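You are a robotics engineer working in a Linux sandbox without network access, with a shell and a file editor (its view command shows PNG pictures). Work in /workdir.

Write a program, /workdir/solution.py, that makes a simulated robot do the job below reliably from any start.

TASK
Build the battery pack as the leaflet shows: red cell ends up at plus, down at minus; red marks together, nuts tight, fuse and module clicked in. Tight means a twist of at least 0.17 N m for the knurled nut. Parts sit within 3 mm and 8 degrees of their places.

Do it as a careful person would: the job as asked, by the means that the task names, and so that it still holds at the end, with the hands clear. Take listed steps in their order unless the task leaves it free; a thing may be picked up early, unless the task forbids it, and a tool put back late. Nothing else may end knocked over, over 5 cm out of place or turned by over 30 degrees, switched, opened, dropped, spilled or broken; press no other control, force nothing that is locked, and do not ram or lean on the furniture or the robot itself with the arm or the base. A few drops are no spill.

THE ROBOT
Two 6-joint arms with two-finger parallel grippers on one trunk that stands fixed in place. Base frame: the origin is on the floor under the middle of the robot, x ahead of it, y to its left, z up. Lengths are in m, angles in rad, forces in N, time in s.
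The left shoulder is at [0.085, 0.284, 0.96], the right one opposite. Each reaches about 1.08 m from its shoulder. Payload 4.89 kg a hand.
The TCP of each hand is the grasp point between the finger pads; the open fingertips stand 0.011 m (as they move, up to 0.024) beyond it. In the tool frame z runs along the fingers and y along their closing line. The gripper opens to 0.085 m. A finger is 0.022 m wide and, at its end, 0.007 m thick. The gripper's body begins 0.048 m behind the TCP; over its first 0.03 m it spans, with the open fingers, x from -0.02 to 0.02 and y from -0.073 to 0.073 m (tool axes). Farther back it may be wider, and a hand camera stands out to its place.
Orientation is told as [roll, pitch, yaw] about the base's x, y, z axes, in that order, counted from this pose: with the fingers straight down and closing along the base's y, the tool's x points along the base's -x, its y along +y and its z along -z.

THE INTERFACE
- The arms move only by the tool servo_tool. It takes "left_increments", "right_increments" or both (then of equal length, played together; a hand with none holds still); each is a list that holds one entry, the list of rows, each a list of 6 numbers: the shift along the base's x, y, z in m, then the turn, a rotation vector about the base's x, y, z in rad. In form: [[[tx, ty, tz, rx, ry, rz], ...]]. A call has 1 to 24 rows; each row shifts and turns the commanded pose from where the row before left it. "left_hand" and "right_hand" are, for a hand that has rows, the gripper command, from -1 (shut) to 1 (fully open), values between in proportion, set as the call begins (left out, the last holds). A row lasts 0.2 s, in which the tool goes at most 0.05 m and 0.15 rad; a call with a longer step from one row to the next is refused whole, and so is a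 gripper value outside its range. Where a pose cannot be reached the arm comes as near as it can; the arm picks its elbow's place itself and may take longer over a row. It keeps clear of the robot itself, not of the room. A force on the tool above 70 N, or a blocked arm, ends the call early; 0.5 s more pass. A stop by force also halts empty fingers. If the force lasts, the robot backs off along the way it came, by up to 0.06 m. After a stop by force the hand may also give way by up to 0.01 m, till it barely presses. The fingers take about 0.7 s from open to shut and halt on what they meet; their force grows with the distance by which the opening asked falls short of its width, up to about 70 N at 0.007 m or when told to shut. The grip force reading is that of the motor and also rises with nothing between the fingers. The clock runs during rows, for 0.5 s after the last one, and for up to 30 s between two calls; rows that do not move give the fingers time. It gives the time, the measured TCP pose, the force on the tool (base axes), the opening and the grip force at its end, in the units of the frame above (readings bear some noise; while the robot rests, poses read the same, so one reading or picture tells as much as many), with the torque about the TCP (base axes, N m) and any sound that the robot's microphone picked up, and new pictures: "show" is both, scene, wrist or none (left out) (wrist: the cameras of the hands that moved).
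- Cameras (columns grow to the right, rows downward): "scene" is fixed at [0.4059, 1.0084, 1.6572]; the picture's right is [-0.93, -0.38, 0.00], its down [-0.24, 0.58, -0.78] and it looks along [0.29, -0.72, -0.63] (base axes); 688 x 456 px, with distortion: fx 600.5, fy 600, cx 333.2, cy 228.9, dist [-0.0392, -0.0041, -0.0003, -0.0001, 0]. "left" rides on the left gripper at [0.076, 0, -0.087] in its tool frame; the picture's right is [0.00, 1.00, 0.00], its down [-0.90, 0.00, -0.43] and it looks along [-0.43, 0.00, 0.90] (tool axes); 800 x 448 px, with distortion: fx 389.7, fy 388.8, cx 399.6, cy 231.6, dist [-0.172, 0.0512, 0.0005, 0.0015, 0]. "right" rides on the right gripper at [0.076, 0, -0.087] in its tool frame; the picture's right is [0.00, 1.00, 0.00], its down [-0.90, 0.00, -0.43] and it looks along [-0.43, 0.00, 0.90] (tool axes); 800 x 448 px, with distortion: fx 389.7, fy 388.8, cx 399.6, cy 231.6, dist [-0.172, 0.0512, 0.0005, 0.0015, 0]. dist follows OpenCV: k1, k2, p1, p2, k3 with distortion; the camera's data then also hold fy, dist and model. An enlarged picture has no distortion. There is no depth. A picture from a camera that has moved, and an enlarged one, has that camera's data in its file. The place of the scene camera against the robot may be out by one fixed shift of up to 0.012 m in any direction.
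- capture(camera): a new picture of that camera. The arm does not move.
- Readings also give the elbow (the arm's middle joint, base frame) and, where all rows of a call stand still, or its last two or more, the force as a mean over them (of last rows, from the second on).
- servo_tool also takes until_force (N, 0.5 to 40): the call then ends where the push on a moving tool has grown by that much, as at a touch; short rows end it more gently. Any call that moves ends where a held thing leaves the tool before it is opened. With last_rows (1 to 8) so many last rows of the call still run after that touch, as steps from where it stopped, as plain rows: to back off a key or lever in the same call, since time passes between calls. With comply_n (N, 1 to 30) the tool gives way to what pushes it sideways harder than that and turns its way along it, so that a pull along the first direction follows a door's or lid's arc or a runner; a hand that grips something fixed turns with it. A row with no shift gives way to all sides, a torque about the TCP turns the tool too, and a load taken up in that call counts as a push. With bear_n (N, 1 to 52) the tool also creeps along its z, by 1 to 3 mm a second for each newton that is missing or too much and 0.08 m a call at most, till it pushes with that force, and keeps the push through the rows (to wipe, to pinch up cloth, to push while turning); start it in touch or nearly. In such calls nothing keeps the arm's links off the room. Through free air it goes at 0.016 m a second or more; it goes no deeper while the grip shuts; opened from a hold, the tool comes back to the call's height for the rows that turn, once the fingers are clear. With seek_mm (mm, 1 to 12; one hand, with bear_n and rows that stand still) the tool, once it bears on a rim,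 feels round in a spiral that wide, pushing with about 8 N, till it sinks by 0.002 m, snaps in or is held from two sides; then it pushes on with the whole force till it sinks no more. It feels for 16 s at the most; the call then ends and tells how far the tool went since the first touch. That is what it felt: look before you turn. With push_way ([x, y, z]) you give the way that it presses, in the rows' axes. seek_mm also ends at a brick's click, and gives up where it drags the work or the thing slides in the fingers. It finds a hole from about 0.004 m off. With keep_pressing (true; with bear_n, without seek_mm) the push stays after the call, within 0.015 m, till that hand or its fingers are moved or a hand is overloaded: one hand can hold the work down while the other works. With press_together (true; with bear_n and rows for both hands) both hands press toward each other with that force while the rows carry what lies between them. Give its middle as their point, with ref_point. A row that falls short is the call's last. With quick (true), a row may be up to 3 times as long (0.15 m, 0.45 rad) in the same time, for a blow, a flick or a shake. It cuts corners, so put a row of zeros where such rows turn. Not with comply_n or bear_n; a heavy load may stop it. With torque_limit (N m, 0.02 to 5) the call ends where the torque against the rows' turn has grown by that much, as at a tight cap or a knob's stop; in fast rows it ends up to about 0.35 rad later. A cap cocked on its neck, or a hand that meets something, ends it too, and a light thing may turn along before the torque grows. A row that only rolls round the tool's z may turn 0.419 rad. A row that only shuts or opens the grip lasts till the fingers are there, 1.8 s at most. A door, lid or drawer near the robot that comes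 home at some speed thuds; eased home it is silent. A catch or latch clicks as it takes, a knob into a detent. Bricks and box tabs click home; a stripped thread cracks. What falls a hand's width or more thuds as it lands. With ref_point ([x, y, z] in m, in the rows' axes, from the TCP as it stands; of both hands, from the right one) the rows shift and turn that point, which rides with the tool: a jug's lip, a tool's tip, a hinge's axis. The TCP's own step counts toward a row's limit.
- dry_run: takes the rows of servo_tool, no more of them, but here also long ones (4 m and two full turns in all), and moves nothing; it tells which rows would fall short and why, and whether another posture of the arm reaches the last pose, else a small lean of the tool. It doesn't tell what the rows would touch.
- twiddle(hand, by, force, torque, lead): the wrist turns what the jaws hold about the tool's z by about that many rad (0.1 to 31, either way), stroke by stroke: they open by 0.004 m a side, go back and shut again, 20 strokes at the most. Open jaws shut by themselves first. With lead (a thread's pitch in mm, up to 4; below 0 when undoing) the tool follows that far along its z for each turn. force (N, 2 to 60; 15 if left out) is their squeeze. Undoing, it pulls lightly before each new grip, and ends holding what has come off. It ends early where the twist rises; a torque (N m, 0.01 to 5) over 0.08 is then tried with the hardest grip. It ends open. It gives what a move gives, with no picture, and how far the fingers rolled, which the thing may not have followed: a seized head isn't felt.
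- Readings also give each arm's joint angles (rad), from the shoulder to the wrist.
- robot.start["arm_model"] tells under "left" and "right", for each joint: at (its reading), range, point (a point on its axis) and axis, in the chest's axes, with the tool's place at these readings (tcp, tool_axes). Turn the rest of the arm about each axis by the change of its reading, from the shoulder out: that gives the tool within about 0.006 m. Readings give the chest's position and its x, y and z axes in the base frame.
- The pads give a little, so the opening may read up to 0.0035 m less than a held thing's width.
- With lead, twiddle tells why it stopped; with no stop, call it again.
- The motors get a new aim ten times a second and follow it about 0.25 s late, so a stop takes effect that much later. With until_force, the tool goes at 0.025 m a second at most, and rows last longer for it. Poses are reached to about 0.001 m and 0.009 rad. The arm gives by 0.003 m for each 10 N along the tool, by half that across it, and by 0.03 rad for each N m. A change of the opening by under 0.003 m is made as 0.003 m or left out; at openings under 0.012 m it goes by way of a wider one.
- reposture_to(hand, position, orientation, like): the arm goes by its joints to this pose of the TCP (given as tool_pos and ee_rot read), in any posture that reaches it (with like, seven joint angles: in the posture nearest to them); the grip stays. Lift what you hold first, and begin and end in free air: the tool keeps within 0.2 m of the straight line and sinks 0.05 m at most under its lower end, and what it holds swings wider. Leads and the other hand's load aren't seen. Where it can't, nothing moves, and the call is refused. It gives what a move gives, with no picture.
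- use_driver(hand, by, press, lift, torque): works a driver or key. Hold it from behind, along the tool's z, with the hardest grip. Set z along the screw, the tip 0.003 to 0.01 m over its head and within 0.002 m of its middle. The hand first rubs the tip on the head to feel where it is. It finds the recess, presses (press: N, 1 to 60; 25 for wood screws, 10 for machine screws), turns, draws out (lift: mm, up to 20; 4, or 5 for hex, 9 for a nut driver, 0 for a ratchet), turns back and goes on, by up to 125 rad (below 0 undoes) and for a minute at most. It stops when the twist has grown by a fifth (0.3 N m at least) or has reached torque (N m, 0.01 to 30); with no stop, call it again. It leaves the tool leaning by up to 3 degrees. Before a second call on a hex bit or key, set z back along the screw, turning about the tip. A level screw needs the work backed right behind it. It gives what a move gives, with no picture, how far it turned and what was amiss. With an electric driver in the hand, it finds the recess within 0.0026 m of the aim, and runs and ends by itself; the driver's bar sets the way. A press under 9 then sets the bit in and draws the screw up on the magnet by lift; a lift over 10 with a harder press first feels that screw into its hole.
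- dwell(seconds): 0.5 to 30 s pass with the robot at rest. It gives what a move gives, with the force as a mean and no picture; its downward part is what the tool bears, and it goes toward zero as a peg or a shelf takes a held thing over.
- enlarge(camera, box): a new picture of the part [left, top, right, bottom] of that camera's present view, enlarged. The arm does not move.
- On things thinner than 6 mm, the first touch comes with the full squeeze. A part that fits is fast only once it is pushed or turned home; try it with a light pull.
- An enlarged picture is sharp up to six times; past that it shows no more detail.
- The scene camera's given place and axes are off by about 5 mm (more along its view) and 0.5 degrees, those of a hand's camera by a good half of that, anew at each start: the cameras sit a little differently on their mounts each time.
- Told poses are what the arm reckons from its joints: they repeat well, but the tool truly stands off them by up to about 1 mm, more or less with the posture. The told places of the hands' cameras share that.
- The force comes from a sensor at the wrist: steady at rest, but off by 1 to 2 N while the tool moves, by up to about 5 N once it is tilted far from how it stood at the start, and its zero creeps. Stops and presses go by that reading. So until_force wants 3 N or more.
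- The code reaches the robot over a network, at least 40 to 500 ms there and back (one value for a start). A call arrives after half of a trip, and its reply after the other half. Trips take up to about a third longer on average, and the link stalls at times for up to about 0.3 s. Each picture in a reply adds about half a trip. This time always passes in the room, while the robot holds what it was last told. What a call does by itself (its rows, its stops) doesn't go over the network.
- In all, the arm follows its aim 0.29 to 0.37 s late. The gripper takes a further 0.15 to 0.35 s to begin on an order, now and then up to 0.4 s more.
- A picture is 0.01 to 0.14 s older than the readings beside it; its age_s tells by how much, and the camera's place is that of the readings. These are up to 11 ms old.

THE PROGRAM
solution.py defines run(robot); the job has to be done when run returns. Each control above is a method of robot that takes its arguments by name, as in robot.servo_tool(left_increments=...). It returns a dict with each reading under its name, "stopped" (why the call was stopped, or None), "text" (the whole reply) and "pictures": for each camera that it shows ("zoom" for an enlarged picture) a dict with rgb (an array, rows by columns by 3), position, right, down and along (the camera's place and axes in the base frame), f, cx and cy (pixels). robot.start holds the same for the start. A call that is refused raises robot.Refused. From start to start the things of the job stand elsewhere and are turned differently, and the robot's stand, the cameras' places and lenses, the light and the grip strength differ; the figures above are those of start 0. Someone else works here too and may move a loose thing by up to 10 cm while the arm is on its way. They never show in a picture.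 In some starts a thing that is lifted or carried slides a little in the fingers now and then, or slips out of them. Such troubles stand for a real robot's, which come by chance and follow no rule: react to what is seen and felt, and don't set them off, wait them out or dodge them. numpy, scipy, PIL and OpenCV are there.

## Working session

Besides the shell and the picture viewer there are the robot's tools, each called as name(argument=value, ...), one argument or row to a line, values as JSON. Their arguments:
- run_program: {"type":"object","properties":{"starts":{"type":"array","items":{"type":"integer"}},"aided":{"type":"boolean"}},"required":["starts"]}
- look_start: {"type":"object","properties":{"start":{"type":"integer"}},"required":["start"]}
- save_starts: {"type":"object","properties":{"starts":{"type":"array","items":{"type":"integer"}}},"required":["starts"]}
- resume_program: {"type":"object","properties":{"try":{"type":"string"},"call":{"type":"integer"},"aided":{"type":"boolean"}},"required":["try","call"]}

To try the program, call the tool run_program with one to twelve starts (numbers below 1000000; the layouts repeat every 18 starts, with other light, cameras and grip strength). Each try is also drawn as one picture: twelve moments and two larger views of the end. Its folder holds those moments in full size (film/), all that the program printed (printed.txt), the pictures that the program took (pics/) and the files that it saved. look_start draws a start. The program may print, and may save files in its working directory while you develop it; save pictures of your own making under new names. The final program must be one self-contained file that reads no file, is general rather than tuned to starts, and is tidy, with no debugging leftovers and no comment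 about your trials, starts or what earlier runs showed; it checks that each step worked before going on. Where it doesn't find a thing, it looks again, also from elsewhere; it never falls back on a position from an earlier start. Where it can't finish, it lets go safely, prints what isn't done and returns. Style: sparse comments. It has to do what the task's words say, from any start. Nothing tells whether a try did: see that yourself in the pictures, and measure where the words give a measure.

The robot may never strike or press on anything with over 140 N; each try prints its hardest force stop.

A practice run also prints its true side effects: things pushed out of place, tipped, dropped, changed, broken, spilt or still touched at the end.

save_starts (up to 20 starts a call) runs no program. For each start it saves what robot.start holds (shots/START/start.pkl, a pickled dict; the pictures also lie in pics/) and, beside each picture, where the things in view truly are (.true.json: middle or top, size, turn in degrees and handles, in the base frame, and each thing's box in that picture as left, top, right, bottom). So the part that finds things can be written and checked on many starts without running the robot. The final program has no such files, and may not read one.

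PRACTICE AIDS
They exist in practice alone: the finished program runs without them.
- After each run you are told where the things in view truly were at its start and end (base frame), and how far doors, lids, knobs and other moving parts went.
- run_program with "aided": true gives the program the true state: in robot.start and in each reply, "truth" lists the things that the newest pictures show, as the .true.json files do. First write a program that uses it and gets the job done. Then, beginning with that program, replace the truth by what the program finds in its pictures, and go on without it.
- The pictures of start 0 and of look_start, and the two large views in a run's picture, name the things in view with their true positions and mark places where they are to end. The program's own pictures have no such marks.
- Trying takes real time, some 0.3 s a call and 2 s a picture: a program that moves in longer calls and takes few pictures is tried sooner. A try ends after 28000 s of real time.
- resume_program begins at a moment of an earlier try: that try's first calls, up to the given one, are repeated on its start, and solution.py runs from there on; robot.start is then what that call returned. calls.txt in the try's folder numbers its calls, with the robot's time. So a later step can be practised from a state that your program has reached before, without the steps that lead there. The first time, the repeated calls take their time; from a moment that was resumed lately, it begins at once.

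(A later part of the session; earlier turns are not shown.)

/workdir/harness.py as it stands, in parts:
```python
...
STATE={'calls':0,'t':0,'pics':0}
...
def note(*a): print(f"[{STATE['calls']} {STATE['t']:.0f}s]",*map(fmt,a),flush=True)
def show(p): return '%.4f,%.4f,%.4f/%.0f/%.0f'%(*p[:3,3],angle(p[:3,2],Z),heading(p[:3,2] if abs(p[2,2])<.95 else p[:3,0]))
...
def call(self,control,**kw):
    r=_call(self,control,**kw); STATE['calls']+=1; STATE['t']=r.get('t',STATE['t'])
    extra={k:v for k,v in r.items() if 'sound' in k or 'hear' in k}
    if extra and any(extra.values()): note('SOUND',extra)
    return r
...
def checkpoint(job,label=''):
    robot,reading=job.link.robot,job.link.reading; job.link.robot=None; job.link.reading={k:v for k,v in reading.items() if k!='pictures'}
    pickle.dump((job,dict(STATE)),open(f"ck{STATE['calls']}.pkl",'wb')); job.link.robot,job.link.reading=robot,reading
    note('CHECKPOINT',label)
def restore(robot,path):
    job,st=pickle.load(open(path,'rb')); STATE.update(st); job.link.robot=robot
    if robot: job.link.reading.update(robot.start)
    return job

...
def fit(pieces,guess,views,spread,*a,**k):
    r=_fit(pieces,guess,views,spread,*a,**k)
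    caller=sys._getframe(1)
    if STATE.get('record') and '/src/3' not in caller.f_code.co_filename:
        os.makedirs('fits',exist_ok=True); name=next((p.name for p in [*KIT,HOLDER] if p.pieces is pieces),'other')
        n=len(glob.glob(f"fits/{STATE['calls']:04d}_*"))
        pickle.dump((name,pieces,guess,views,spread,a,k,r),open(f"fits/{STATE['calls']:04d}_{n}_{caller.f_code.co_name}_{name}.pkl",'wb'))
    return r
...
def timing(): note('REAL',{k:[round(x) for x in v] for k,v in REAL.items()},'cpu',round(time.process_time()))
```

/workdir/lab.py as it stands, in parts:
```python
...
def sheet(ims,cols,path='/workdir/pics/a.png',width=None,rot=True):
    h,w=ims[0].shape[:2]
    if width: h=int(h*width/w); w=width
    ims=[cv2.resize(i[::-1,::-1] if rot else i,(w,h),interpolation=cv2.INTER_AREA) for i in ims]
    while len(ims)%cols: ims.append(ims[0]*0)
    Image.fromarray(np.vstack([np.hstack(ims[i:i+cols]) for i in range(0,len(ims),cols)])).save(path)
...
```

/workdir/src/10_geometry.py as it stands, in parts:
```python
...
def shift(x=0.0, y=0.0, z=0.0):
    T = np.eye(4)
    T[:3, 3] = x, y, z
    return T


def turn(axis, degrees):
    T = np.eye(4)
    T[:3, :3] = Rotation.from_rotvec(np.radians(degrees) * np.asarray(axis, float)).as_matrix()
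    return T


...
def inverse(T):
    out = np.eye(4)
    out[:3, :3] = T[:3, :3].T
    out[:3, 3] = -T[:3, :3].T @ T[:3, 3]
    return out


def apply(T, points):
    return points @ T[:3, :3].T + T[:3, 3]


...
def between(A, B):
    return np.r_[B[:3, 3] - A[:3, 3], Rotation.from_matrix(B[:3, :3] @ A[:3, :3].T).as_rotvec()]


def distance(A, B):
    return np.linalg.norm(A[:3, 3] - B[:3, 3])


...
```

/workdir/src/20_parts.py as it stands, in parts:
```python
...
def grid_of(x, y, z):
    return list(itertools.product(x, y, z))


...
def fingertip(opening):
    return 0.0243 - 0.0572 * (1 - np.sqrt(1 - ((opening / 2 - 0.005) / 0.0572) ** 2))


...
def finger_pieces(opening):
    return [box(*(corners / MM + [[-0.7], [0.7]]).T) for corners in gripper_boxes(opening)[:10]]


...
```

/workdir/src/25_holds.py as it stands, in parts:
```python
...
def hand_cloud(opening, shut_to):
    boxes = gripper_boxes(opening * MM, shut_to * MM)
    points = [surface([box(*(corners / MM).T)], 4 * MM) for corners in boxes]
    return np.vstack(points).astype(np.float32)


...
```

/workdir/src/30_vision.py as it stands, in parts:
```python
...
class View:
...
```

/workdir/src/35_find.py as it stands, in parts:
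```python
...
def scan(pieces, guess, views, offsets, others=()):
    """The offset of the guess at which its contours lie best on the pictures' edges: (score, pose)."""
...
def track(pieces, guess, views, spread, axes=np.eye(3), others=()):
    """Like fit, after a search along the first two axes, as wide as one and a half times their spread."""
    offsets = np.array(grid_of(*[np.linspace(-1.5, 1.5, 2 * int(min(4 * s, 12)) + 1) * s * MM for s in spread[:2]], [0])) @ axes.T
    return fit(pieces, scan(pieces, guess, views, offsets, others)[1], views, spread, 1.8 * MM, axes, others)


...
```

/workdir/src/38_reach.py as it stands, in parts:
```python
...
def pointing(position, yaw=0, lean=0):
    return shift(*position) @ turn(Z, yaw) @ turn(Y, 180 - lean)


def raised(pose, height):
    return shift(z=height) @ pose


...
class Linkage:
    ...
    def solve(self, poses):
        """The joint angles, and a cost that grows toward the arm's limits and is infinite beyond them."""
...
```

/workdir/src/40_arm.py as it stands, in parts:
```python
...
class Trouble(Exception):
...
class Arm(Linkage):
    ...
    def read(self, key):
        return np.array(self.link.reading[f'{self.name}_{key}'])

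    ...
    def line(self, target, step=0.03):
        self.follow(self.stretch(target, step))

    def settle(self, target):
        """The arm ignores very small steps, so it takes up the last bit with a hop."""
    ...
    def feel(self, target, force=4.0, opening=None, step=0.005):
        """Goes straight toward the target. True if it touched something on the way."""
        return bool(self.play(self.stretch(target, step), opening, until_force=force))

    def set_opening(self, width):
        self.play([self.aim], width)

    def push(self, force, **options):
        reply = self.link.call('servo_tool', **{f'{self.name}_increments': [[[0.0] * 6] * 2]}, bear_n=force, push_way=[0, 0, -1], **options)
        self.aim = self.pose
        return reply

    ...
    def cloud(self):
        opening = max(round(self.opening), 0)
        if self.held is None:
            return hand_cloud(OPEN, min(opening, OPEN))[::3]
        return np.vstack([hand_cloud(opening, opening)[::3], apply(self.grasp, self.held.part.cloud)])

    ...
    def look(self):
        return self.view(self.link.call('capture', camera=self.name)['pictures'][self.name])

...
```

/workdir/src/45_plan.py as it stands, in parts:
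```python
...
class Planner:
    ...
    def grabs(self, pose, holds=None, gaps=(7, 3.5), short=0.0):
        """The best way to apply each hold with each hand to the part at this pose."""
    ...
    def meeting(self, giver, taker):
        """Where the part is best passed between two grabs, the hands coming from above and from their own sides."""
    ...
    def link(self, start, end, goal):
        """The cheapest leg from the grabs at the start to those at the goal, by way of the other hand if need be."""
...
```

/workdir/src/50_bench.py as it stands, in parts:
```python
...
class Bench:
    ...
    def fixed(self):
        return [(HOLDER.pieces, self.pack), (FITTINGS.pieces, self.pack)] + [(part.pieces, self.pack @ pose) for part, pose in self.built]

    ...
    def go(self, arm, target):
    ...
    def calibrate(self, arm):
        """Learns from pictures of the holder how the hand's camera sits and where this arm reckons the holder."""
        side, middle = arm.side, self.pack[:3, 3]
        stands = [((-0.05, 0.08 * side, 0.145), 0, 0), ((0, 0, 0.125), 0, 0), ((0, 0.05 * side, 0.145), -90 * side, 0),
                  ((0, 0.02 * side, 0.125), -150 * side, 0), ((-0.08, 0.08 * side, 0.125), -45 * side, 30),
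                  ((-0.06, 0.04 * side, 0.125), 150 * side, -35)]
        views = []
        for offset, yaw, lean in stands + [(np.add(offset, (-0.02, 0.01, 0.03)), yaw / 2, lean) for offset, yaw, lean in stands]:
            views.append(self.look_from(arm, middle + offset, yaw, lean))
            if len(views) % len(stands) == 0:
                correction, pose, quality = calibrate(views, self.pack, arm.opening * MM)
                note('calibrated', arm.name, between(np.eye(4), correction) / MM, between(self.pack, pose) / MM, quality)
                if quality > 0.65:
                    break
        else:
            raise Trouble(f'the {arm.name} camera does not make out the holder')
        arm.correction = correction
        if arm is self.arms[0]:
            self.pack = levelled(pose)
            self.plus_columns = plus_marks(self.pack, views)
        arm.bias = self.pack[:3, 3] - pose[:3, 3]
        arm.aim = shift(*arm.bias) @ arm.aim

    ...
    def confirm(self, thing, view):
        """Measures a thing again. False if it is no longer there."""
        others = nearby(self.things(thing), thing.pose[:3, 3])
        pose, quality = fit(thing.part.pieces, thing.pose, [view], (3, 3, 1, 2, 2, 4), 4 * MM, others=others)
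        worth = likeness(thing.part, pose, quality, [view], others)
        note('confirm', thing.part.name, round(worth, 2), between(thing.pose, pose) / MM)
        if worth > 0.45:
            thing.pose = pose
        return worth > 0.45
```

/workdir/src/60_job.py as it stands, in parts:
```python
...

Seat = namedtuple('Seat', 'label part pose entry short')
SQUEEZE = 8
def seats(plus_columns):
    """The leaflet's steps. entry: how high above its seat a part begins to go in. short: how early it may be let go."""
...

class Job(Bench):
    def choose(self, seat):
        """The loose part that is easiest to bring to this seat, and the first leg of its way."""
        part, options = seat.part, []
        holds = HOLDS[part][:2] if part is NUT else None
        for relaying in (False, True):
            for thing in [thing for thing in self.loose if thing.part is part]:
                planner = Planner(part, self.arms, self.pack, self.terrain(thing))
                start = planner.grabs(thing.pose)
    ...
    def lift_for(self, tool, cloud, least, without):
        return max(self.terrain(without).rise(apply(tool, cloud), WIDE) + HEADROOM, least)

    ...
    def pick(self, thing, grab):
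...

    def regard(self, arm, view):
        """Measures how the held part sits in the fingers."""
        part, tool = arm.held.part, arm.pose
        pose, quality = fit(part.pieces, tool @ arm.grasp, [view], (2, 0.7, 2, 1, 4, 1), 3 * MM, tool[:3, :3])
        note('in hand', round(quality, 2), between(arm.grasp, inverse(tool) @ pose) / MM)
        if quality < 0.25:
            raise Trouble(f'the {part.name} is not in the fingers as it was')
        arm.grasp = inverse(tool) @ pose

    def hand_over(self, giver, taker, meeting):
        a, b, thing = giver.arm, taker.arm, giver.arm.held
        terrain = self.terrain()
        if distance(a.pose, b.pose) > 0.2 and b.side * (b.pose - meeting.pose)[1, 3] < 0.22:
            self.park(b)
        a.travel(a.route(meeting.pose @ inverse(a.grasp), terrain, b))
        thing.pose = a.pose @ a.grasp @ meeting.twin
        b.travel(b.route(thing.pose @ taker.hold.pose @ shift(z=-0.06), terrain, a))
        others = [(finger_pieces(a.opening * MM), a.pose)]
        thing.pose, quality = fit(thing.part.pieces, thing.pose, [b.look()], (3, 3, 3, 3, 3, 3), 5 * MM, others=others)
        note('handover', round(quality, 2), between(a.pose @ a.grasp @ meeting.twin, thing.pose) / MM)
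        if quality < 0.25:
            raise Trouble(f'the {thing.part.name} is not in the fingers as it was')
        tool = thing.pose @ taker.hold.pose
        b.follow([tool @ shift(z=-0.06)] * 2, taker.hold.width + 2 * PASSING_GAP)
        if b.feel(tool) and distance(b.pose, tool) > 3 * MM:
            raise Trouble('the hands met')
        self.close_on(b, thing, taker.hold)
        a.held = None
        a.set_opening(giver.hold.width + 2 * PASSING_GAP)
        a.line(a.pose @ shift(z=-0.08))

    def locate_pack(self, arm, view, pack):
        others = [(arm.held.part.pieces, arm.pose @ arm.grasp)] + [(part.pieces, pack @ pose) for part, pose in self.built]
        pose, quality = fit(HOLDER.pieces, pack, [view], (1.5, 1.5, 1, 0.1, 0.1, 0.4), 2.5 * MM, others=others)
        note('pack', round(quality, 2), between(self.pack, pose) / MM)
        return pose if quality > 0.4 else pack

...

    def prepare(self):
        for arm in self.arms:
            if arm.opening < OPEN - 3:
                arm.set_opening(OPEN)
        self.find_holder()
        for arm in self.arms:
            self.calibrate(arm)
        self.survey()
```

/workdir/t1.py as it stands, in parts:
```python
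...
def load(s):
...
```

```bash
cd /workdir && sed -i 's/if quality > 0.65:/if quality > 0.5:/' src/50_bench.py && python3 - <<'E'
p='src/50_bench.py'; s=open(p).read()
s=s.replace("pose, quality = fit(thing.part.pieces, thing.pose, [view], (3, 3, 1, 2, 2, 4), 4 * MM, others=others)","pose, quality = max(fit(thing.part.pieces, thing.pose, [view], (3, 3, 1, 2, 2, 4), 4 * MM, others=others),\n                            track(thing.part.pieces, thing.pose, [view], (3, 3, 1, 2, 2, 4), others=others), key=lambda entry: entry[1])")
open(p,'w').write(s)
p='src/60_job.py'; s=open(p).read()
a=s.index("    def regard("); b=s.index("    def hand_over(")
s=s[:a]+'''    def regard(self, arm, view, others=()):
        """Measures how the held part sits in the fingers, where it may have slid."""
        part, tool = arm.held.part, arm.pose
        axes, spread = tool[:3, :3], (1.5, 0.5, 2, 1, 3, 1)
        pose, quality = track(part.pieces, tool @ arm.grasp, [view], spread, axes, others)
        if quality < 0.45:
            offsets = np.array(grid_of(np.arange(-12, 12.1, 0.5), [0], [0])) * MM @ axes.T
            guesses = [scan(part.pieces, tool @ shift(z=slid * MM) @ turn(Y, tilt) @ arm.grasp, [view], offsets, others)
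                       for slid in range(-4, 13, 4) for tilt in range(-30, 31, 5)]
            for _, guess in sorted(guesses, key=lambda entry: -entry[0])[:4]:
                moved, worth = fit(part.pieces, guess, [view], spread, 2 * MM, axes, others)
                if worth > quality + 0.1:
                    pose, quality = moved, worth
        note('in hand', round(quality, 2), between(arm.grasp, inverse(tool) @ pose) / MM)
        if quality < 0.25:
            raise Trouble(f'the {part.name} is not in the fingers as it was')
        arm.grasp = inverse(tool) @ pose

'''+s[b:]
a=s.index("    def locate_pack("); b=s.index("    def prepare(")
s=s[:a]+'''    def locate_pack(self, view, pack, others=()):
        """Where the pack is as this picture has it; by the contact plate once that is on."""
        part, place = next((entry for entry in self.built if entry[0] is PLATE), (HOLDER, np.eye(4)))
        others = [*others, *[(built.pieces, pack @ pose) for built, pose in self.built if built is not part]]
        pose, quality = track(part.pieces, pack @ place, [view], (1.2, 1.2, 0.7, 0.1, 0.1, 0.3), others=others)
        note('pack', round(quality, 2), between(self.pack @ place, pose) / MM)
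        return pose @ inverse(place) if quality > 0.35 else pack

    def align(self, grab, seat):
        """Brings the held part just over its seat. Gives the tool's pose with the part home."""
        arm, thing, pack = grab.arm, grab.arm.held, self.pack
        home = pack @ seat.pose @ grab.twin @ inverse(arm.grasp)
        lift = self.lift_for(home, np.vstack([arm.cloud(), hand_cloud(OPEN, round(grab.hold.width))]), HOVER, thing)
        self.go(arm, raised(home, lift))
        for height in (lift, seat.entry + 4 * MM):
            if height < lift and arm.feel(raised(home, height)):
                raise Trouble(f'the {thing.part.name} met something on its way down')
            view = arm.look()
            self.regard(arm, view, self.fixed())
            pack = self.locate_pack(view, pack, [(thing.part.pieces, arm.pose @ arm.grasp)])
            home = pack @ seat.pose @ grab.twin @ inverse(arm.grasp)
            arm.settle(raised(home, height))
        note('aligned', between(arm.pose, raised(home, height)) / MM)
        return home

    def sink(self, arm, home, depth):
        """Lowers the held part till it is this far from home, feeling for the way in wherever it bears on a rim."""
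        for _ in range(3):
            left = between(home, arm.pose)[2] - depth
            touched = arm.feel(raised(arm.aim, -left - 2 * MM * (not depth)), 5, step=0.004)
            note('sunk', touched, depth / MM, between(home, arm.pose) / MM, arm.read('force'), arm.read('torque') * 10)
            left = between(home, arm.pose)[2] - depth
            if left < 2.5 * MM:
                return
            reply = arm.push(8, seek_mm=3)
            note('seek', between(home, arm.pose) / MM, str(reply['stopped'])[30:90])
            if between(home, arm.pose)[2] - depth < 2.5 * MM:
                return
            if between(home, arm.pose)[2] - depth > left - 2 * MM:
                break
        raise Trouble(f'the {arm.held.part.name} does not go in')

    def release(self, arm, opening):
        thing = arm.held
        thing.pose, arm.held = arm.pose @ arm.grasp, None
        arm.set_opening(opening)
        arm.line(raised(arm.pose, self.lift_for(arm.pose, hand_cloud(OPEN, round(opening)), 0.04, None)), 0.02)

    def height_over(self, arm, seat):
        """How far above its seat a part stands, as the hand's camera sees it; None if it is not there."""
        view = arm.look()
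        pack = self.locate_pack(view, self.pack, [(seat.part.pieces, self.pack @ seat.pose)])
        others = [(HOLDER.pieces, pack)] + [(part.pieces, pack @ pose) for part, pose in self.built]
        offsets = np.arange(-2 * MM, seat.entry + 3 * MM, 0.4 * MM)[:, None] * Z
        guess = scan(seat.part.pieces, pack @ seat.pose, [view], offsets, others)[1]
        pose, quality = fit(seat.part.pieces, guess, [view], (0.5, 0.5, 3, 2, 2, 1), 1.5 * MM, others=others)
        note('seated', round(quality, 2), between(pack @ seat.pose, pose) / MM)
        return between(pack @ seat.pose, pose)[2] if quality > 0.3 else None

    def press(self, seat, force):
        """Presses a part down with the shut fingertips. Gives how far above its seat it stays."""
        top = self.pack[:3, 3] + seat.pose[:3, 3] + Z * apply(seat.pose, seat.part.cloud - 0)[:, 2].max() - Z * seat.pose[2, 3]
        stands = [(arm, pointing(top, yaw, lean) @ shift(z=-fingertip(0)), lean) for arm in self.arms
                  for yaw in range(0, 360, 90) for lean in (0, 8, -8)]
        arm, tool, _ = min(stands, key=lambda s: s[0].solve(raised(s[1], HOVER))[1] + abs(s[2]) / 8 + distance(s[0].pose, s[1]) * 5
                           + np.linalg.norm(between(s[0].pose, s[1])[3:]) / 10)
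        self.go(arm, raised(tool, HOVER))
        arm.set_opening(0)
        arm.feel(raised(tool, -3 * MM), 5)
        note('press touch', between(tool, arm.pose) / MM, arm.read('force'))
        reply = arm.push(force)
        note('pressed', between(tool, arm.pose) / MM, arm.read('force'), reply['text'][-300:])
        arm.line(raised(tool, HOVER), 0.02)
        return arm

    def screw_down(self, arm, home):
        for _ in range(3):
            reply = arm.link.call('twiddle', hand=arm.name, by=31, torque=0.25, lead=1.0)
            arm.aim = arm.pose
            note('twiddle', between(home, arm.pose) / MM, reply['stopped'], reply['text'])

    def install(self, grab, seat):
        arm, thing = grab.arm, grab.arm.held
        home = self.align(grab, seat)
        if seat.part is NUT:
            arm.feel(home, 4, step=0.004)
            note('on stud', between(home, arm.pose) / MM, arm.read('force'))
            self.screw_down(arm, home)
        else:
            self.sink(arm, home, grab.short)
        self.release(arm, grab.opening)
        height = self.height_over(arm, seat)
        if seat.part in (FUSE, MODULE) or height is not None and height > 2 * MM:
            arm = self.press(seat, 30 if seat.part in (FUSE, MODULE) else 10)
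            self.height_over(arm, seat)
        self.loose.remove(thing)
        self.built.append((seat.part, seat.pose))

    def set_down(self, grab, goal):
        arm, thing = grab.arm, grab.arm.held
        tool = goal @ grab.twin @ inverse(arm.grasp)
        lift = self.lift_for(tool, np.vstack([arm.cloud(), hand_cloud(OPEN, round(grab.hold.width))]), HOVER, thing)
        self.go(arm, raised(tool, lift))
        self.regard(arm, arm.look())
        tool = goal @ grab.twin @ inverse(arm.grasp)
        arm.line(raised(tool, lift))
        arm.feel(raised(tool, -3 * MM))
        note('set down', between(tool, arm.pose) / MM)
        if between(tool, arm.pose)[2] > 5 * MM:
            raise Trouble(f'the {thing.part.name} met something on its way down')
        self.release(arm, grab.opening)
        if not self.confirm(thing, arm.look()):
            raise Trouble(f'the {thing.part.name} did not stay where it was put')

    def bring(self, seat):
        for _ in range(4):
            leg, thing, planner = self.choose(seat)
            note('plan', seat.label, show(thing.pose), round(leg.cost, 2), [(g.arm.name, g.hold.lean, g.opening, round(g.short / MM, 1)) for g in leg.grabs],
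                 leg.goal is not None and show(leg.goal))
            self.pick(thing, leg.grabs[0])
            for giver, taker in zip(leg.grabs, leg.grabs[1:]):
                if giver.arm is not taker.arm:
                    self.hand_over(giver, taker, planner.meeting(giver, taker))
            if leg.goal is None:
                return self.install(leg.grabs[-1], seat)
            self.set_down(leg.grabs[-1], leg.goal)
        raise Trouble(f'the {seat.part.name} cannot be turned the right way')

'''+s[b:]
open(p,'w').write(s)
E
cat > solution.py <<'E'
import sys; sys.path.insert(0,'/workdir')
from harness import *
def run(robot):
    STATE['record']=True
    job=Job(robot)
    try:
        job.prepare(); checkpoint(job)
        for seat in seats(job.plus_columns)[:14]:
            job.bring(seat); checkpoint(job)
    except Trouble: traceback.print_exc(file=sys.stdout)
    finally: timing()
E
python3 -c "import harness"
```

```text
(no output)
```

run_program(
  starts=[1],
)

```text
start 1: the program ran to its end; ended at 289 s after 121 calls; force stops 0; side effects: pack cell7 is still touched; picture: runs/012_start1/film.png
truly, at the start (base frame, m): battery cell middle [0.65, 0.29, 0.785], turned -115.0 degrees; battery cell middle [0.65, 0.235, 0.785], turned -90.0 degrees; battery cell middle [0.65, 0.18, 0.785], turned -65.0 degrees; battery cell middle [0.661, 0.101, 0.785], turned 94.0 degrees; battery cell middle [0.69, 0.318, 0.785], turned 18.0 degrees; battery cell middle [0.742, 0.233, 0.785], turned 113.0 degrees; battery cell middle [0.698, 0.154, 0.785], turned 18.0 degrees; battery cell middle [0.701, 0.052, 0.785], turned -103.0 degrees; nylon sleeve middle [0.718, 0.104, 0.763], turned -92.0 degrees; side guard middle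 [0.861, -0.195, 0.788], turned -90.0 degrees; nylon sleeve middle [0.613, 0.311, 0.763], turned 61.0 degrees; side guard middle [0.861, -0.325, 0.788], turned -90.0 degrees; cell spacer middle [0.785, -0.26, 0.768], turned -90.0 degrees; contact plate middle [0.668, -0.26, 0.768], turned -90.0 degrees; knurled nut middle [0.659, 0.051, 0.756], turned -125.0 degrees; knurled nut middle [0.607, 0.226, 0.756], turned 121.0 degrees
truly, at the end (base frame, m): battery cell middle [0.65, 0.29, 0.785], turned -115.0 degrees; battery cell middle [0.65, 0.235, 0.785], turned -90.0 degrees; battery cell middle [0.65, 0.18, 0.785], turned -65.0 degrees; battery cell middle [0.802, -0.069, 0.789], turned -49.0 degrees; battery cell middle [0.69, 0.318, 0.785], turned 18.0 degrees; battery cell middle [0.742, 0.233, 0.785], turned 113.0 degrees; battery cell middle [0.698, 0.154, 0.785], turned 18.0 degrees; battery cell middle [0.757, -0.069, 0.789], turned -36.0 degrees; nylon sleeve middle [0.718, 0.104, 0.763], turned -92.0 degrees; side guard middle [0.861, -0.195, 0.788], turned -90.0 degrees; nylon sleeve middle [0.613, 0.311, 0.763], turned 61.0 degrees; side guard middle [0.861, -0.325, 0.788], turned -90.0 degrees; cell spacer middle [0.785, -0.26, 0.768], turned -90.0 degrees; contact plate middle [0.668, -0.26, 0.768], turned -90.0 degrees; knurled nut middle [0.659, 0.051, 0.756], turned -125.0 degrees; knurled nut middle [0.607, 0.226, 0.756], turned 121.0 degrees
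 (right 0 27 0.00)) False
[54 116s] confirm cell 0.85 [ 0.2 -0.2  0.   1.1  1.1 -0.1]
[57 125s] closed 21.30 62.8 [ 0.1 -0.6  0. ]
[61 133s] handover 0.82 [-1.  -0.5  0.9 -0.5 -3.2 -2.2]
[64 142s] closed 21.30 63.1 [-1.2  0.5  0.7]
[69 153s] handover 0.82 [-0.2 -0.3 -0.7  3.8  4.1  2.4]
[72 161s] closed 21.30 62.2 [1.3 0.2 0.1]
[77 173s] in hand 0.77 [ 1.  -0.3  0.2  2.3 -0.5  0. ]
[77 173s] pack 0.78 [ 0.1 -0.1  0.1  0.  -0.  -1.4]
[81 178s] in hand 0.76 [-0.2  0.   0.2  0.1  1.1  0. ]
[81 178s] pack 0.81 [ 0.1 -0.3  0.2  0.1 -0.  -2.7]
[83 182s] aligned [ 0.1  0.4  0.3 -2.8 -1.1 -3. ]
[84 185s] sunk True 0.00 [ 0.2 -0.6  0.7  2.8  1.1  3. ] [-0.1 -0.1  0.6] [ 0.  -0.2  0.2]
[87 188s] pack 0.81 [ 0.3  0.1  0.1  0.1 -0.  -1.2]
[87 188s] seated 0.87 [ 0.  -0.1  0.4 12.8  1.8  0. ]
[87 188s] CHECKPOINT 
[87 188s] plan cell at x -22, y -39 0.7013,0.0532,0.7846/0/0 6.20 ((right 0 35 0.00) (left 90 0 0.00) (right 0 27 0.00)) False
[89 193s] confirm cell 0.87 [-0.1 -0.6  0.   0.3 -0.  -0.1]
[92 200s] closed 21.30 62.8 [ 0.1  0.  -0.4]
[96 210s] handover 0.79 [-1.2 -0.3 -0.2  5.4  1.3 -1. ]
[99 218s] closed 21.30 63.1 [-0.8  0.9  0.7]
[104 232s] handover 0.82 [-0.3 -0.5 -1.4 11.3  3.1  2.5]
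[107 241s] closed 21.30 62.8 [ 0.2  0.2 -0.5]
[112 251s] in hand 0.45 [ 2.9 -0.3  0.8  1.2 -9.5  0.1]
[112 251s] pack 0.81 [ 0.4 -0.1  0.1  0.   0.  -0.8]
[115 255s] in hand 0.53 [0.4 0.  0.1 1.7 8.4 0.1]
[115 255s] pack 0.87 [ 0.2 -0.2  0.2  0.1 -0.  -1.8]
[117 259s] aligned [ 0.3 -0.   0.5 -3.6  0.8  0.2]
[118 260s] sunk True 0.00 [-1.  -0.4 26.1  1.7 -1.3 -0.2] [-0.2 -0.6 -0.1] [-1.2  1.   0. ]
[119 270s] seek [ -3.7  -3.9   4.8  35.7 -20.1  12.3]  it sank and bears again, or is held from two sides; the com
[120 271s] sunk True 0.00 [ -3.7  -3.9   4.8  35.7 -20.1  12.3] [0.9 0.6 0.5] [-0.3  0.8  0.1]
[121 289s] seek [ -4.7  -1.9   4.   24.4 -34.1  82.1] 
Traceback (most recent call last):
  File "solution.py", line 9, in run
    job.bring(seat); checkpoint(job)
    ~~~~~~~~~^^^^^^
  File "/workdir/src/60_job.py", line 231, in bring
    return self.install(leg.grabs[-1], seat)
           ~~~~~~~~~~~~^^^^^^^^^^^^^^^^^^^^^
  File "/workdir/src/60_job.py", line 196, in install
    self.sink(arm, home, grab.short)
    ~~~~~~~~~^^^^^^^^^^^^^^^^^^^^^^^
  File "/workdir/src/60_job.py", line 147, in sink
    raise Trouble(f'the {arm.held.part.name} does not go in')
harness.Trouble: the cell does not go in
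[121 289s] REAL {'servo_tool': [87, 263, 289], 'capture': [34, 26, 0]} cpu 27
```

```bash
cd /workdir && ls runs | tail -3 && head -8 runs/012_start1/printed.txt | cut -c1-300 && python3 sf.py runs/012_start1/fits/*regard*
```

```text
010_start1
011_start1
012_start1
[16 31s] calibrated left [-1.9  0.8  3.8 -4.8  4.4  2.1] [ 3.3 -0.  -0.9  0.  -0.   0.7] 0.83
[30 62s] calibrated right [ 1.6 -2.  -0.3  2.6  1.8 -1.8] [-0.2 -2.   0.5 -0.  -0.  -4.9] 0.72
[52 97s] spot 2.33 sleeve 0.73 0.6128,0.3121,0.7628/0/0
[52 97s] spot 2.29 nut 0.83 0.6592,0.0518,0.7550/0/0
[52 97s] spot 2.28 nut 0.83 0.6068,0.2272,0.7552/2/-0
[52 97s] spot 2.19 sleeve 0.68 0.7186,0.1048,0.7621/1/-0
[52 97s] survey ((plate 0.6678,-0.2592,0.7575/0/-0) (spacer 0.7858,-0.2597,0.7565/0/180) (guard 0.8605,-0.3246,0.7871/1/180) (guard 0.8609,-0.1944,0.7871/1/-0) (cell 0.6611,0.1019,0.7845/0/0) (cell 0.7419,0.2341,0.7843/0/0) (cell 0.6982,0.1550,0.7839/0/0) (cell 0.6898,0.3189,0.7844/0/0) (cell 0.6495
[52 97s] CHECKPOINT Traceback (most recent call last):
  File "/workdir/sf.py", line 17, in <module>
    name,pieces,guess,views,spread,ar,k,(pose,q)=pickle.load(open(f,'rb'))
                                                             ~~~~^^^^^^^^
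FileNotFoundError: [Errno 2] No such file or directory: 'runs/012_start1/fits/*regard*'
```

View /workdir/pics/a.png

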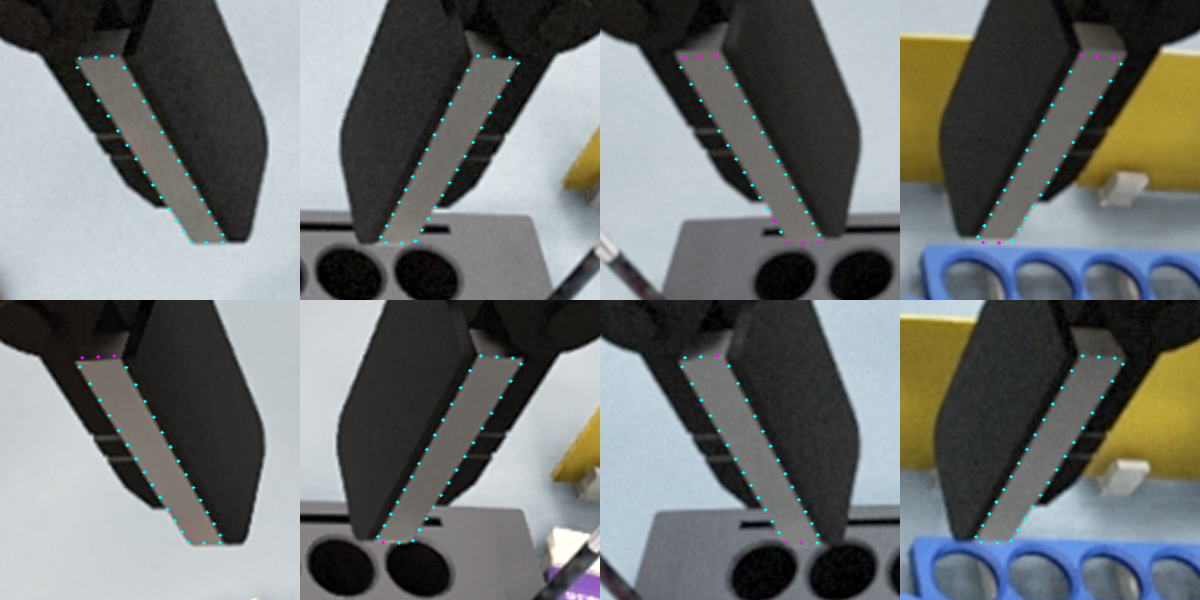

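```bash
cd /workdir && python3 - <<'E'
s=open('harness.py').read()
old=s[s.index("    caller=sys._getframe(1)"):s.index("        os.makedirs('fits'")]
s=s.replace(old,"""    caller=sys._getframe(1)
    if caller.f_code.co_name=='track': caller=sys._getframe(2)
    if STATE.get('record') and '/src/3' not in caller.f_code.co_filename:
""")
open('harness.py','w').write(s)
E
ls runs/012_start1/pics | tail -24; tail -14 runs/012_start1/calls.txt | cut -c1-200
```

```text
065_right.json
065_right.png
068_right.json
068_right.png
077_left.json
077_left.png
087_right.json
087_right.png
097_right.json
097_right.png
102_right.json
102_right.png
109_right.json
109_right.png
111_right.json
111_right.png
119_left.json
119_left.png
129_right.json
129_right.png
138_right.json
138_right.png
142_right.json
142_right.png
108 242.1 s servo_tool
109 243.8 s servo_tool
110 247.8 s servo_tool
111 251.4 s servo_tool
112 251.6 s capture
113 253.3 s servo_tool
114 255.4 s servo_tool
115 255.7 s capture
116 257.4 s servo_tool
117 258.9 s servo_tool
118 260.2 s servo_tool
119 269.8 s servo_tool
120 271.1 s servo_tool
121 288.6 s servo_tool
```

```bash
cd /workdir && python3 - <<'E'
from lab import *
ims=[]
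for n in ('109_right','111_right','119_left','129_right','138_right','142_right'):
    im=np.array(Image.open(f'runs/012_start1/pics/{n}.png').convert('RGB'))[60:448,200:600]
    ims.append(im)
sheet(ims,3,width=520)
E
```

```text
(no output)
```

View /workdir/pics/a.png

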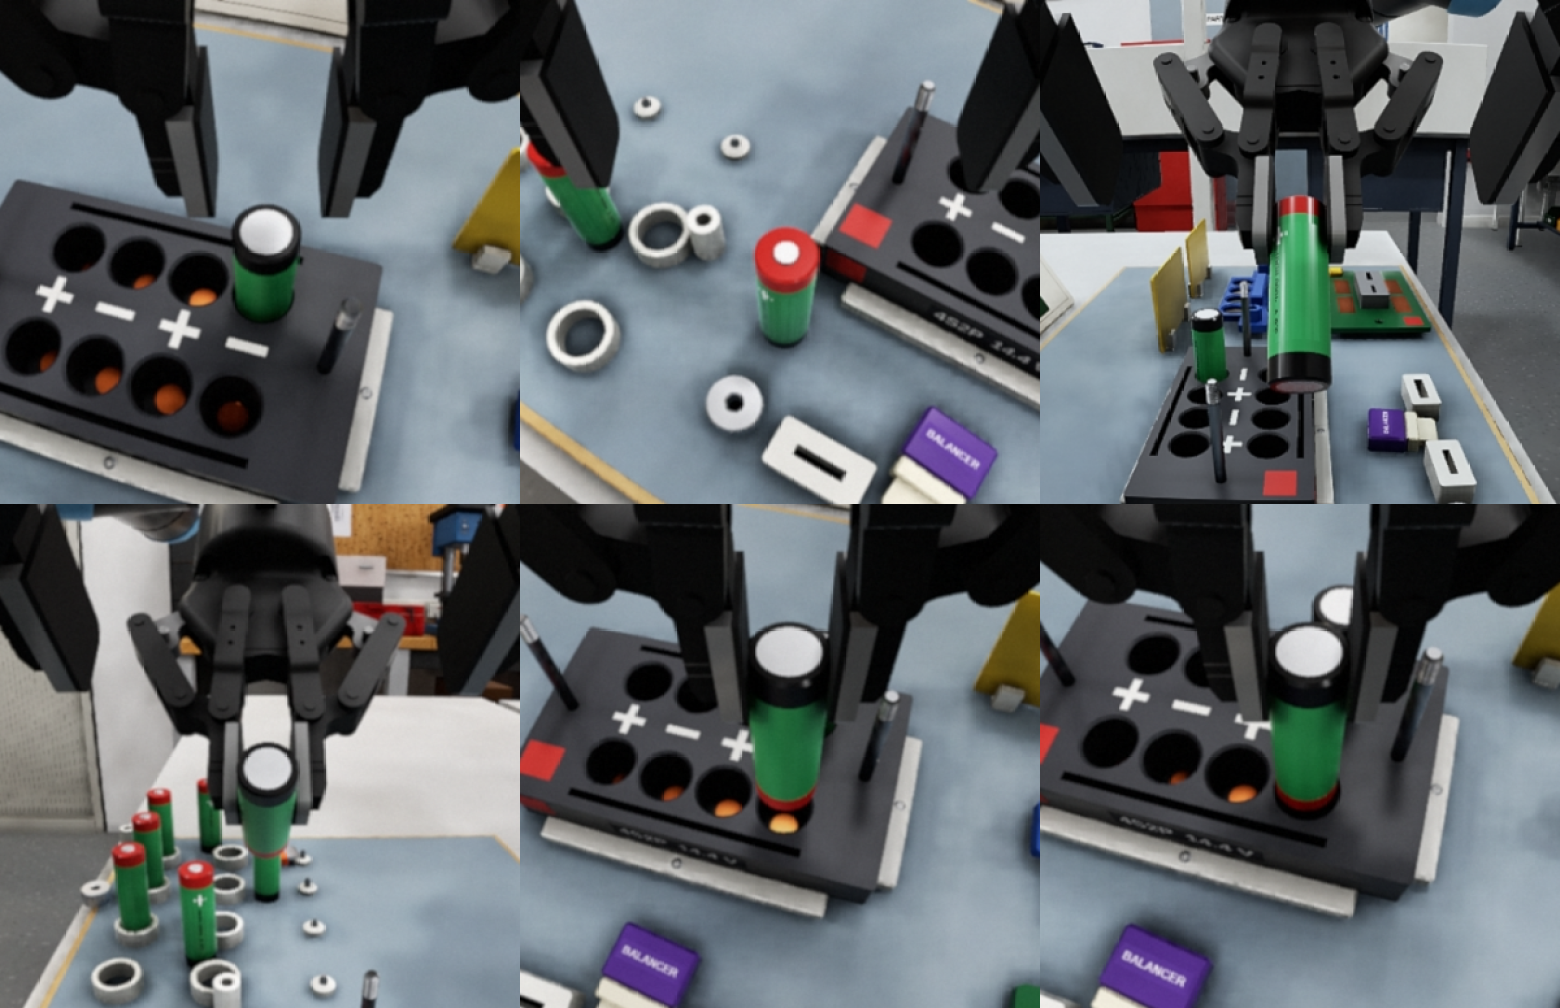

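```bash
cd /workdir && cat >> lab.py <<'E'
def load_view(path,arm,opening):
    """a picture of a run, as the arm would have made it: (view, tool pose)"""
    pic=json.load(open(path+'.json')); pic=pic.get('camera',pic) if isinstance(pic.get('camera'),dict) else pic
    pic['rgb']=np.array(Image.open(path+'.png').convert('RGB')); pic['position']=np.array(pic['position'])+arm.bias
    for k in('right','along','down'): pic[k]=np.array(pic[k])
    v=View(pic,arm.correction); tool=v.told@inverse(arm.mount); v.blockers=[(finger_pieces(opening*MM),tool)]
    return v,tool
E
cat > t12.py <<'E'
from lab import *
from sf import crop
job=restore(None,'runs/012_start1/ck87.pkl'); arm=job.arms[1]
g0=inverse(HOLDS[CELL][10].pose); ims=[]
for n in ('097','102','138','142'):
    v,tool=load_view(f'runs/012_start1/pics/{n}_right',arm,21.3); axes=tool[:3,:3]
    for dz in (-3,0,2,4,6,9):
        t=time.time()
        p,q=track(CELL.pieces,tool@shift(z=dz*MM)@g0,[v],(1.5,.5,2,1,3,1),axes,job.fixed())
        print(n,dz,round(q,2),round(scan(CELL.pieces,p,[v],np.zeros((1,3)),job.fixed())[0],3),(between(g0,inverse(tool)@p)/MM).round(1),round(time.time()-t,2))
E
python3 t12.py
```

```text
097 -3 0.33 0.274 [ 2.7 -0.4 -2.7  0.1  8.1  0. ] 0.06
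097 0 0.73 0.567 [ 2.1 -0.4  0.1 -1.7 -4.2 -0. ] 0.02
097 2 0.81 0.583 [ 0.9 -0.4  1.8 -0.8  1.5  0. ] 0.02
097 4 0.6 0.516 [-1.1 -0.4  3.8  1.7 -7.2 -0. ] 0.02
097 6 0.44 0.462 [-2.1 -0.4  6.1 -0.8 -0.6 -0. ] 0.02
097 9 0.49 0.47 [-2.7 -0.4  8.3 -1.6 21.7 -0.1] 0.02
102 -3 0.37 0.4 [  2.9  -0.   -2.2  -1.4 -15.   -0.1] 0.08
102 0 0.74 0.542 [ 2.  -0.4  0.1 -1.9 -5.5 -0. ] 0.03
102 2 0.74 0.571 [ 0.9 -0.4  1.8 -1.5 -0.1  0. ] 0.03
102 4 0.62 0.533 [-1.1 -0.8  3.8 -2.  -8.4  0. ] 0.03
102 6 0.47 0.457 [-2.1 -0.8  6.1  0.6 -0.2 -0. ] 0.04
102 9 0.42 0.463 [-2.7 -0.4  8.3 -1.3 22.1  0. ] 0.04
138 -3 0.17 0.224 [ 1.6 -0.4 -3.   0.6  1.3 -0. ] 0.08
138 0 0.62 0.544 [ 2.8 -0.4  0.6 -0.6  7.7  0. ] 0.04
138 2 0.8 0.612 [ 2.  -0.4  2.4 -0.5 16.8  0. ] 0.04
138 4 0.62 0.591 [ 0.1 -0.7  4.1  2.4  4.8 -0.1] 0.04
138 6 0.5 0.579 [-1.8 -0.8  6.  -0.2 -5.  -0. ] 0.04
138 9 0.4 0.51 [-2.1 -0.8  9.   1.3 31.5 -0.1] 0.04
142 -3 0.25 0.207 [ 2.  -0.4 -2.8  0.5 -4.9 -0. ] 0.08
142 0 0.64 0.522 [ 2.8 -0.3  0.6 -0.7  8.1  0.1] 0.04
142 2 0.78 0.573 [ 2.  -0.4  2.4 -1.  16.9  0. ] 0.04
142 4 0.62 0.545 [ 0.1 -0.7  4.1  1.4  2.2 -0. ] 0.04
142 6 0.47 0.549 [-1.8 -0.8  5.9  0.2 -4.8 -0. ] 0.04
142 9 0.4 0.491 [-2.5 -0.8  8.7  0.5 13.8 -0. ] 0.04
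```

```bash
cd /workdir && python3 - <<'E'
p='src/60_job.py'; s=open(p).read()
a=s.index("        axes, spread = tool[:3, :3]"); b=s.index("        note('in hand'")
s=s[:a]+'''        axes, spread = tool[:3, :3], (1.5, 0.5, 1.5, 1, 2, 1)
        offsets = np.array(grid_of(np.arange(-10, 10.1, 0.4), (-0.4, 0, 0.4), [0])) * MM @ axes.T
        guesses = [scan(part.pieces, tool @ shift(z=slid * MM) @ turn(Y, tilt) @ arm.grasp, [view], offsets, others)
                   for slid in np.arange(-4.5, 10, 1.5) for tilt in (-25, -18, -12, -8, -4.5, -2, 0, 2, 4.5, 8, 12, 18, 25)]
        slid = max((fit(part.pieces, guess, [view], spread, 1.5 * MM, axes, others)
                    for _, guess in sorted(guesses, key=lambda entry: -entry[0])[:6]), key=lambda entry: entry[1])
        pose, quality = track(part.pieces, tool @ arm.grasp, [view], (0.8, *spread[1:]), axes, others)
        note('  steady', quality, between(arm.grasp, inverse(tool) @ pose) / MM, 'slid', slid[1], between(arm.grasp, inverse(tool) @ slid[0]) / MM)
        if slid[1] > quality + 0.1:
            pose, quality = slid
'''+s[s.index("        if quality < 0.25:",b):]
a=s.index("    def sink("); b=s.index("    def release(")
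s=s[:a]+'''    def sink(self, arm, home, seat, depth):
        """Lowers the held part till it is this far from home, feeling for the way in wherever it bears on a rim."""
        def height():
            return between(home, arm.pose)[2]

        for _ in range(3):
            touched = arm.feel(raised(arm.aim, depth - height() - 2.5 * MM * (not depth)), 5, step=0.004)
            note('sunk', touched, depth / MM, between(home, arm.pose) / MM, arm.read('force'), arm.read('torque') * 10)
            before = height()
            if before < depth + 2.5 * MM:
                return
            at_rim = before > seat.rims[-1] - 5 * MM
            reply = arm.push(8, seek_mm=3) if at_rim else arm.push(12, comply_n=2)
            note('seek' if at_rim else 'push', between(home, arm.pose) / MM, str(reply['stopped'])[30:90])
            if height() < depth + 2.5 * MM or height() < min(depth + 6 * MM, seat.rims[-1] - 5 * MM):
                return
            if height() > before - 2 * MM:
                break
        raise Trouble(f'the {arm.held.part.name} does not go in')

'''+s[b:]
s=s.replace("self.sink(arm, home, grab.short)","self.sink(arm, home, seat, grab.short)").replace("seat.entry","seat.rims[0]")
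a=s.index("Seat = namedtuple"); b=s.index("class Job")
s=s[:a]+'''Seat = namedtuple('Seat', 'label part pose rims short')
SQUEEZE = 8


def seats(plus_columns):
    """The leaflet's steps. rims: the heights over its seat at which a part must find its way in. short: how early it may be let go."""
    def seat(label, part, x, y, z, rims, short, over=np.eye(4)):
        return Seat(label, part, shift(x * MM, y * MM, z * MM) @ over, np.array(rims) * MM, short * MM)

    cells = [seat(f'cell at x {x}, y {y}', CELL, x, y, 11, [24], 4, np.eye(4) if y in plus_columns else FLIPPED)
             for y in COLUMNS[::-1] for x in ROWS]
    return (cells + [seat(f'sleeve at y {y}', SLEEVE, 0, y, 13, [60], 40) for y in STUDS] + [seat('spacer', SPACER, 0, 0, 26, [34, 20], 15)]
            + [seat(f'guard at x {x}', GUARD, x, 0, 11, [24], 16) for x in SLOTS] + [seat('contact plate', PLATE, 0, 0, 46, [14], 0)]
            + [seat(f'nut at y {y}', NUT, 0, y, 57, [9], 9) for y in STUDS]
            + [seat('fuse', FUSE, 0, 21, 66, [12], 7), seat('module', MODULE, 0, -19, 66, [12], 7)])


'''+s[b:]
open(p,'w').write(s)
E
cat > solution.py <<'E'
import sys; sys.path.insert(0,'/workdir')
from harness import *
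def run(robot):
    job=restore(robot,'/workdir/runs/012_start1/ck87.pkl')
    try:
        for seat in seats(job.plus_columns)[len(job.built):14]:
            job.bring(seat); checkpoint(job)
    except Trouble as e: note('TROUBLE',e)
    finally: timing()
E
python3 -c "import harness"
```

```text
(no output)
```

resume_program(
  try="012_start1",
  call=87,
)

```text
start 1: the program ran to its end; ended at 380 s after 79 calls; force stops 0; side effects: none; picture: runs/013_start1/film.png
truly, at the start (base frame, m): battery cell middle [0.65, 0.29, 0.785], turned -115.0 degrees; battery cell middle [0.65, 0.235, 0.785], turned -90.0 degrees; battery cell middle [0.65, 0.18, 0.785], turned -65.0 degrees; battery cell middle [0.661, 0.101, 0.785], turned 94.0 degrees; battery cell middle [0.69, 0.318, 0.785], turned 18.0 degrees; battery cell middle [0.742, 0.233, 0.785], turned 113.0 degrees; battery cell middle [0.698, 0.154, 0.785], turned 18.0 degrees; battery cell middle [0.701, 0.052, 0.785], turned -103.0 degrees; nylon sleeve middle [0.718, 0.104, 0.763], turned -92.0 degrees; side guard middle [0.861, -0.195, 0.788], turned -90.0 degrees; nylon sleeve middle [0.613, 0.311, 0.763], turned 61.0 degrees; side guard middle [0.861, -0.325, 0.788], turned -90.0 degrees; cell spacer middle [0.785, -0.26, 0.768], turned -90.0 degrees; contact plate middle [0.668, -0.26, 0.768], turned -90.0 degrees; knurled nut middle [0.659, 0.051, 0.756], turned -125.0 degrees; knurled nut middle [0.607, 0.226, 0.756], turned 121.0 degrees
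truly, at the end (base frame, m): battery cell middle [0.758, -0.043, 0.789], turned 170.0 degrees; battery cell middle [0.65, 0.234, 0.785], turned -102.0 degrees; battery cell middle [0.802, -0.044, 0.789], turned -21.0 degrees; battery cell middle [0.803, -0.07, 0.789], turned -49.0 degrees; battery cell middle [0.69, 0.318, 0.785], turned 18.0 degrees; battery cell middle [0.742, 0.233, 0.785], turned 113.0 degrees; battery cell middle [0.698, 0.154, 0.785], turned 18.0 degrees; battery cell middle [0.758, -0.069, 0.789], turned -41.0 degrees; nylon sleeve middle [0.718, 0.104, 0.763], turned -92.0 degrees; side guard middle [0.861, -0.195, 0.788], turned -90.0 degrees; nylon sleeve middle [0.613, 0.311, 0.763], turned 61.0 degrees; side guard middle [0.861, -0.325, 0.788], turned -90.0 degrees; cell spacer middle [0.785, -0.26, 0.768], turned -90.0 degrees; contact plate middle [0.668, -0.26, 0.768], turned -90.0 degrees; knurled nut middle [0.659, 0.051, 0.756], turned -125.0 degrees; knurled nut middle [0.607, 0.226, 0.756], turned 121.0 degrees
4 -0.   0.9 -1.1 -0. ] slid 0.76 [-0.3 -0.4 -0.1  1.  -1.  -0. ]
[116 258s] pack 0.82 [ 0.3 -0.2  0.2  0.1  0.  -1.6]
[118 263s] aligned [-0.3 -0.4  0.  -3.9 -1.8  5.9]
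[119 265s] sunk False 0.00 [ 0.2  0.2 -0.2  3.9  1.8 -3.9] [-1.1 -0.6  4. ] [-0.2  0.7  0.2]
[122 270s] pack 0.84 [ 0.4  0.1  0.1  0.1 -0.  -1. ]
[122 270s] seated 0.84 [-0.   0.1 -0.1 -4.4 -2.1 -0. ]
[122 270s] CHECKPOINT 
[122 270s] plan cell at x 22, y -13 0.6498,0.1814,0.7842/0/0 0.33 ((right 0 35 0.00) (right 0 27 0.00)) False
[124 274s] confirm cell 0.80 [ 0.7 -0.6  0.   0.4  2.8 -0.9]
[127 282s] closed 21.30 63.4 [ 0.8 -0.6  0. ]
[130 287s]   steady 0.65 [-0.8  0.7 -0.1  1.1  0.8 -0. ] slid 0.76 [ 0.3  0.5 -1.5  3.  -6.8  0. ]
[130 287s] pack 0.84 [ 0.1 -0.3  0.   0.   0.  -0.7]
[134 295s]   steady 0.70 [ 0.4 -0.   0.1  0.6 -1.7 -0. ] slid 0.72 [ 0.4 -0.   0.1  0.6 -1.6 -0. ]
[134 295s] pack 0.84 [ 0.4 -0.   0.1  0.   0.  -1.6]
[136 299s] aligned [-0.5 -0.4  0.1 -0.5 -1.  -3.2]
[137 300s] sunk True 0.00 [ 0.2 -0.5 22.3 -0.5  1.2  3.2] [ 0.1 -0.7 -1. ] [-0.4  0.8  0.2]
[138 319s] seek [ -0.6  -2.3   1.   15.4 -18.   55.2] 
[141 323s] pack 0.82 [ 0.5 -0.8  0.   0.  -0.  -0.5]
[141 323s] seated 0.83 [ 0.  -0.   0.4  2.2  3.   0. ]
[141 323s] CHECKPOINT 
[141 323s] plan cell at x -22, y -13 0.6497,0.2912,0.7843/0/0 0.23 ((left 0 35 0.00) (left 0 27 0.00)) False
[143 328s] confirm cell 0.72 [-0.2 -0.8  0.   0.5  3.  -0.1]
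[146 336s] closed 21.30 63.9 [0.3 0.3 0.8]
[150 346s]   steady 0.72 [-0.3 -0.4  0.1  0.9 -1.9 -0. ] slid 0.72 [  0.7  -0.5  -1.5   0.1 -10.3   0. ]
[150 346s] pack 0.89 [-0.1 -0.5  0.  -0.  -0.   1.2]
[154 353s]   steady 0.59 [ 0.  -0.  -0.   0.4 -1.7 -0. ] slid 0.67 [ 0.9  0.  -1.5  1.  -8.2  0. ]
[154 353s] pack 0.90 [-0.  -0.5  0.1 -0.  -0.   2. ]
[156 357s] aligned [-0.  -0.1  0.3  1.3 -2.6  2. ]
[157 360s] sunk False 0.00 [ 0.1 -0.2 -0.4 -1.3  2.6 -2. ] [-0.7  0.9  4.2] [-0.8  0.6  0.3]
[160 364s] pack 0.89 [ 0.  -0.4  0.1 -0.  -0.   1.7]
[160 364s] seated 0.83 [-0.   0.  -0.2 -1.5 -5.1 -0.1]
[160 364s] CHECKPOINT 
[160 364s] plan cell at x 22, y 13 0.6495,0.2363,0.7845/0/0 6.30 ((left 0 35 0.00) (right 90 0 0.00) (left 15 27 0.00)) False
[162 370s] confirm cell 0.73 [ 0.2 -0.6  0.   0.9  1.2  0.4]
[165 378s] closed 21.30 62.7 [-0.1  0.3  0.9]
[166 380s] TROUBLE the left arm was stopped: stopped in row 3 (left hand): the held thing left the tool; the commanded pose is now the measured one
[166 380s] REAL {'servo_tool': [64, 196, 192], 'capture': [15, 12, 0]} cpu 17
```

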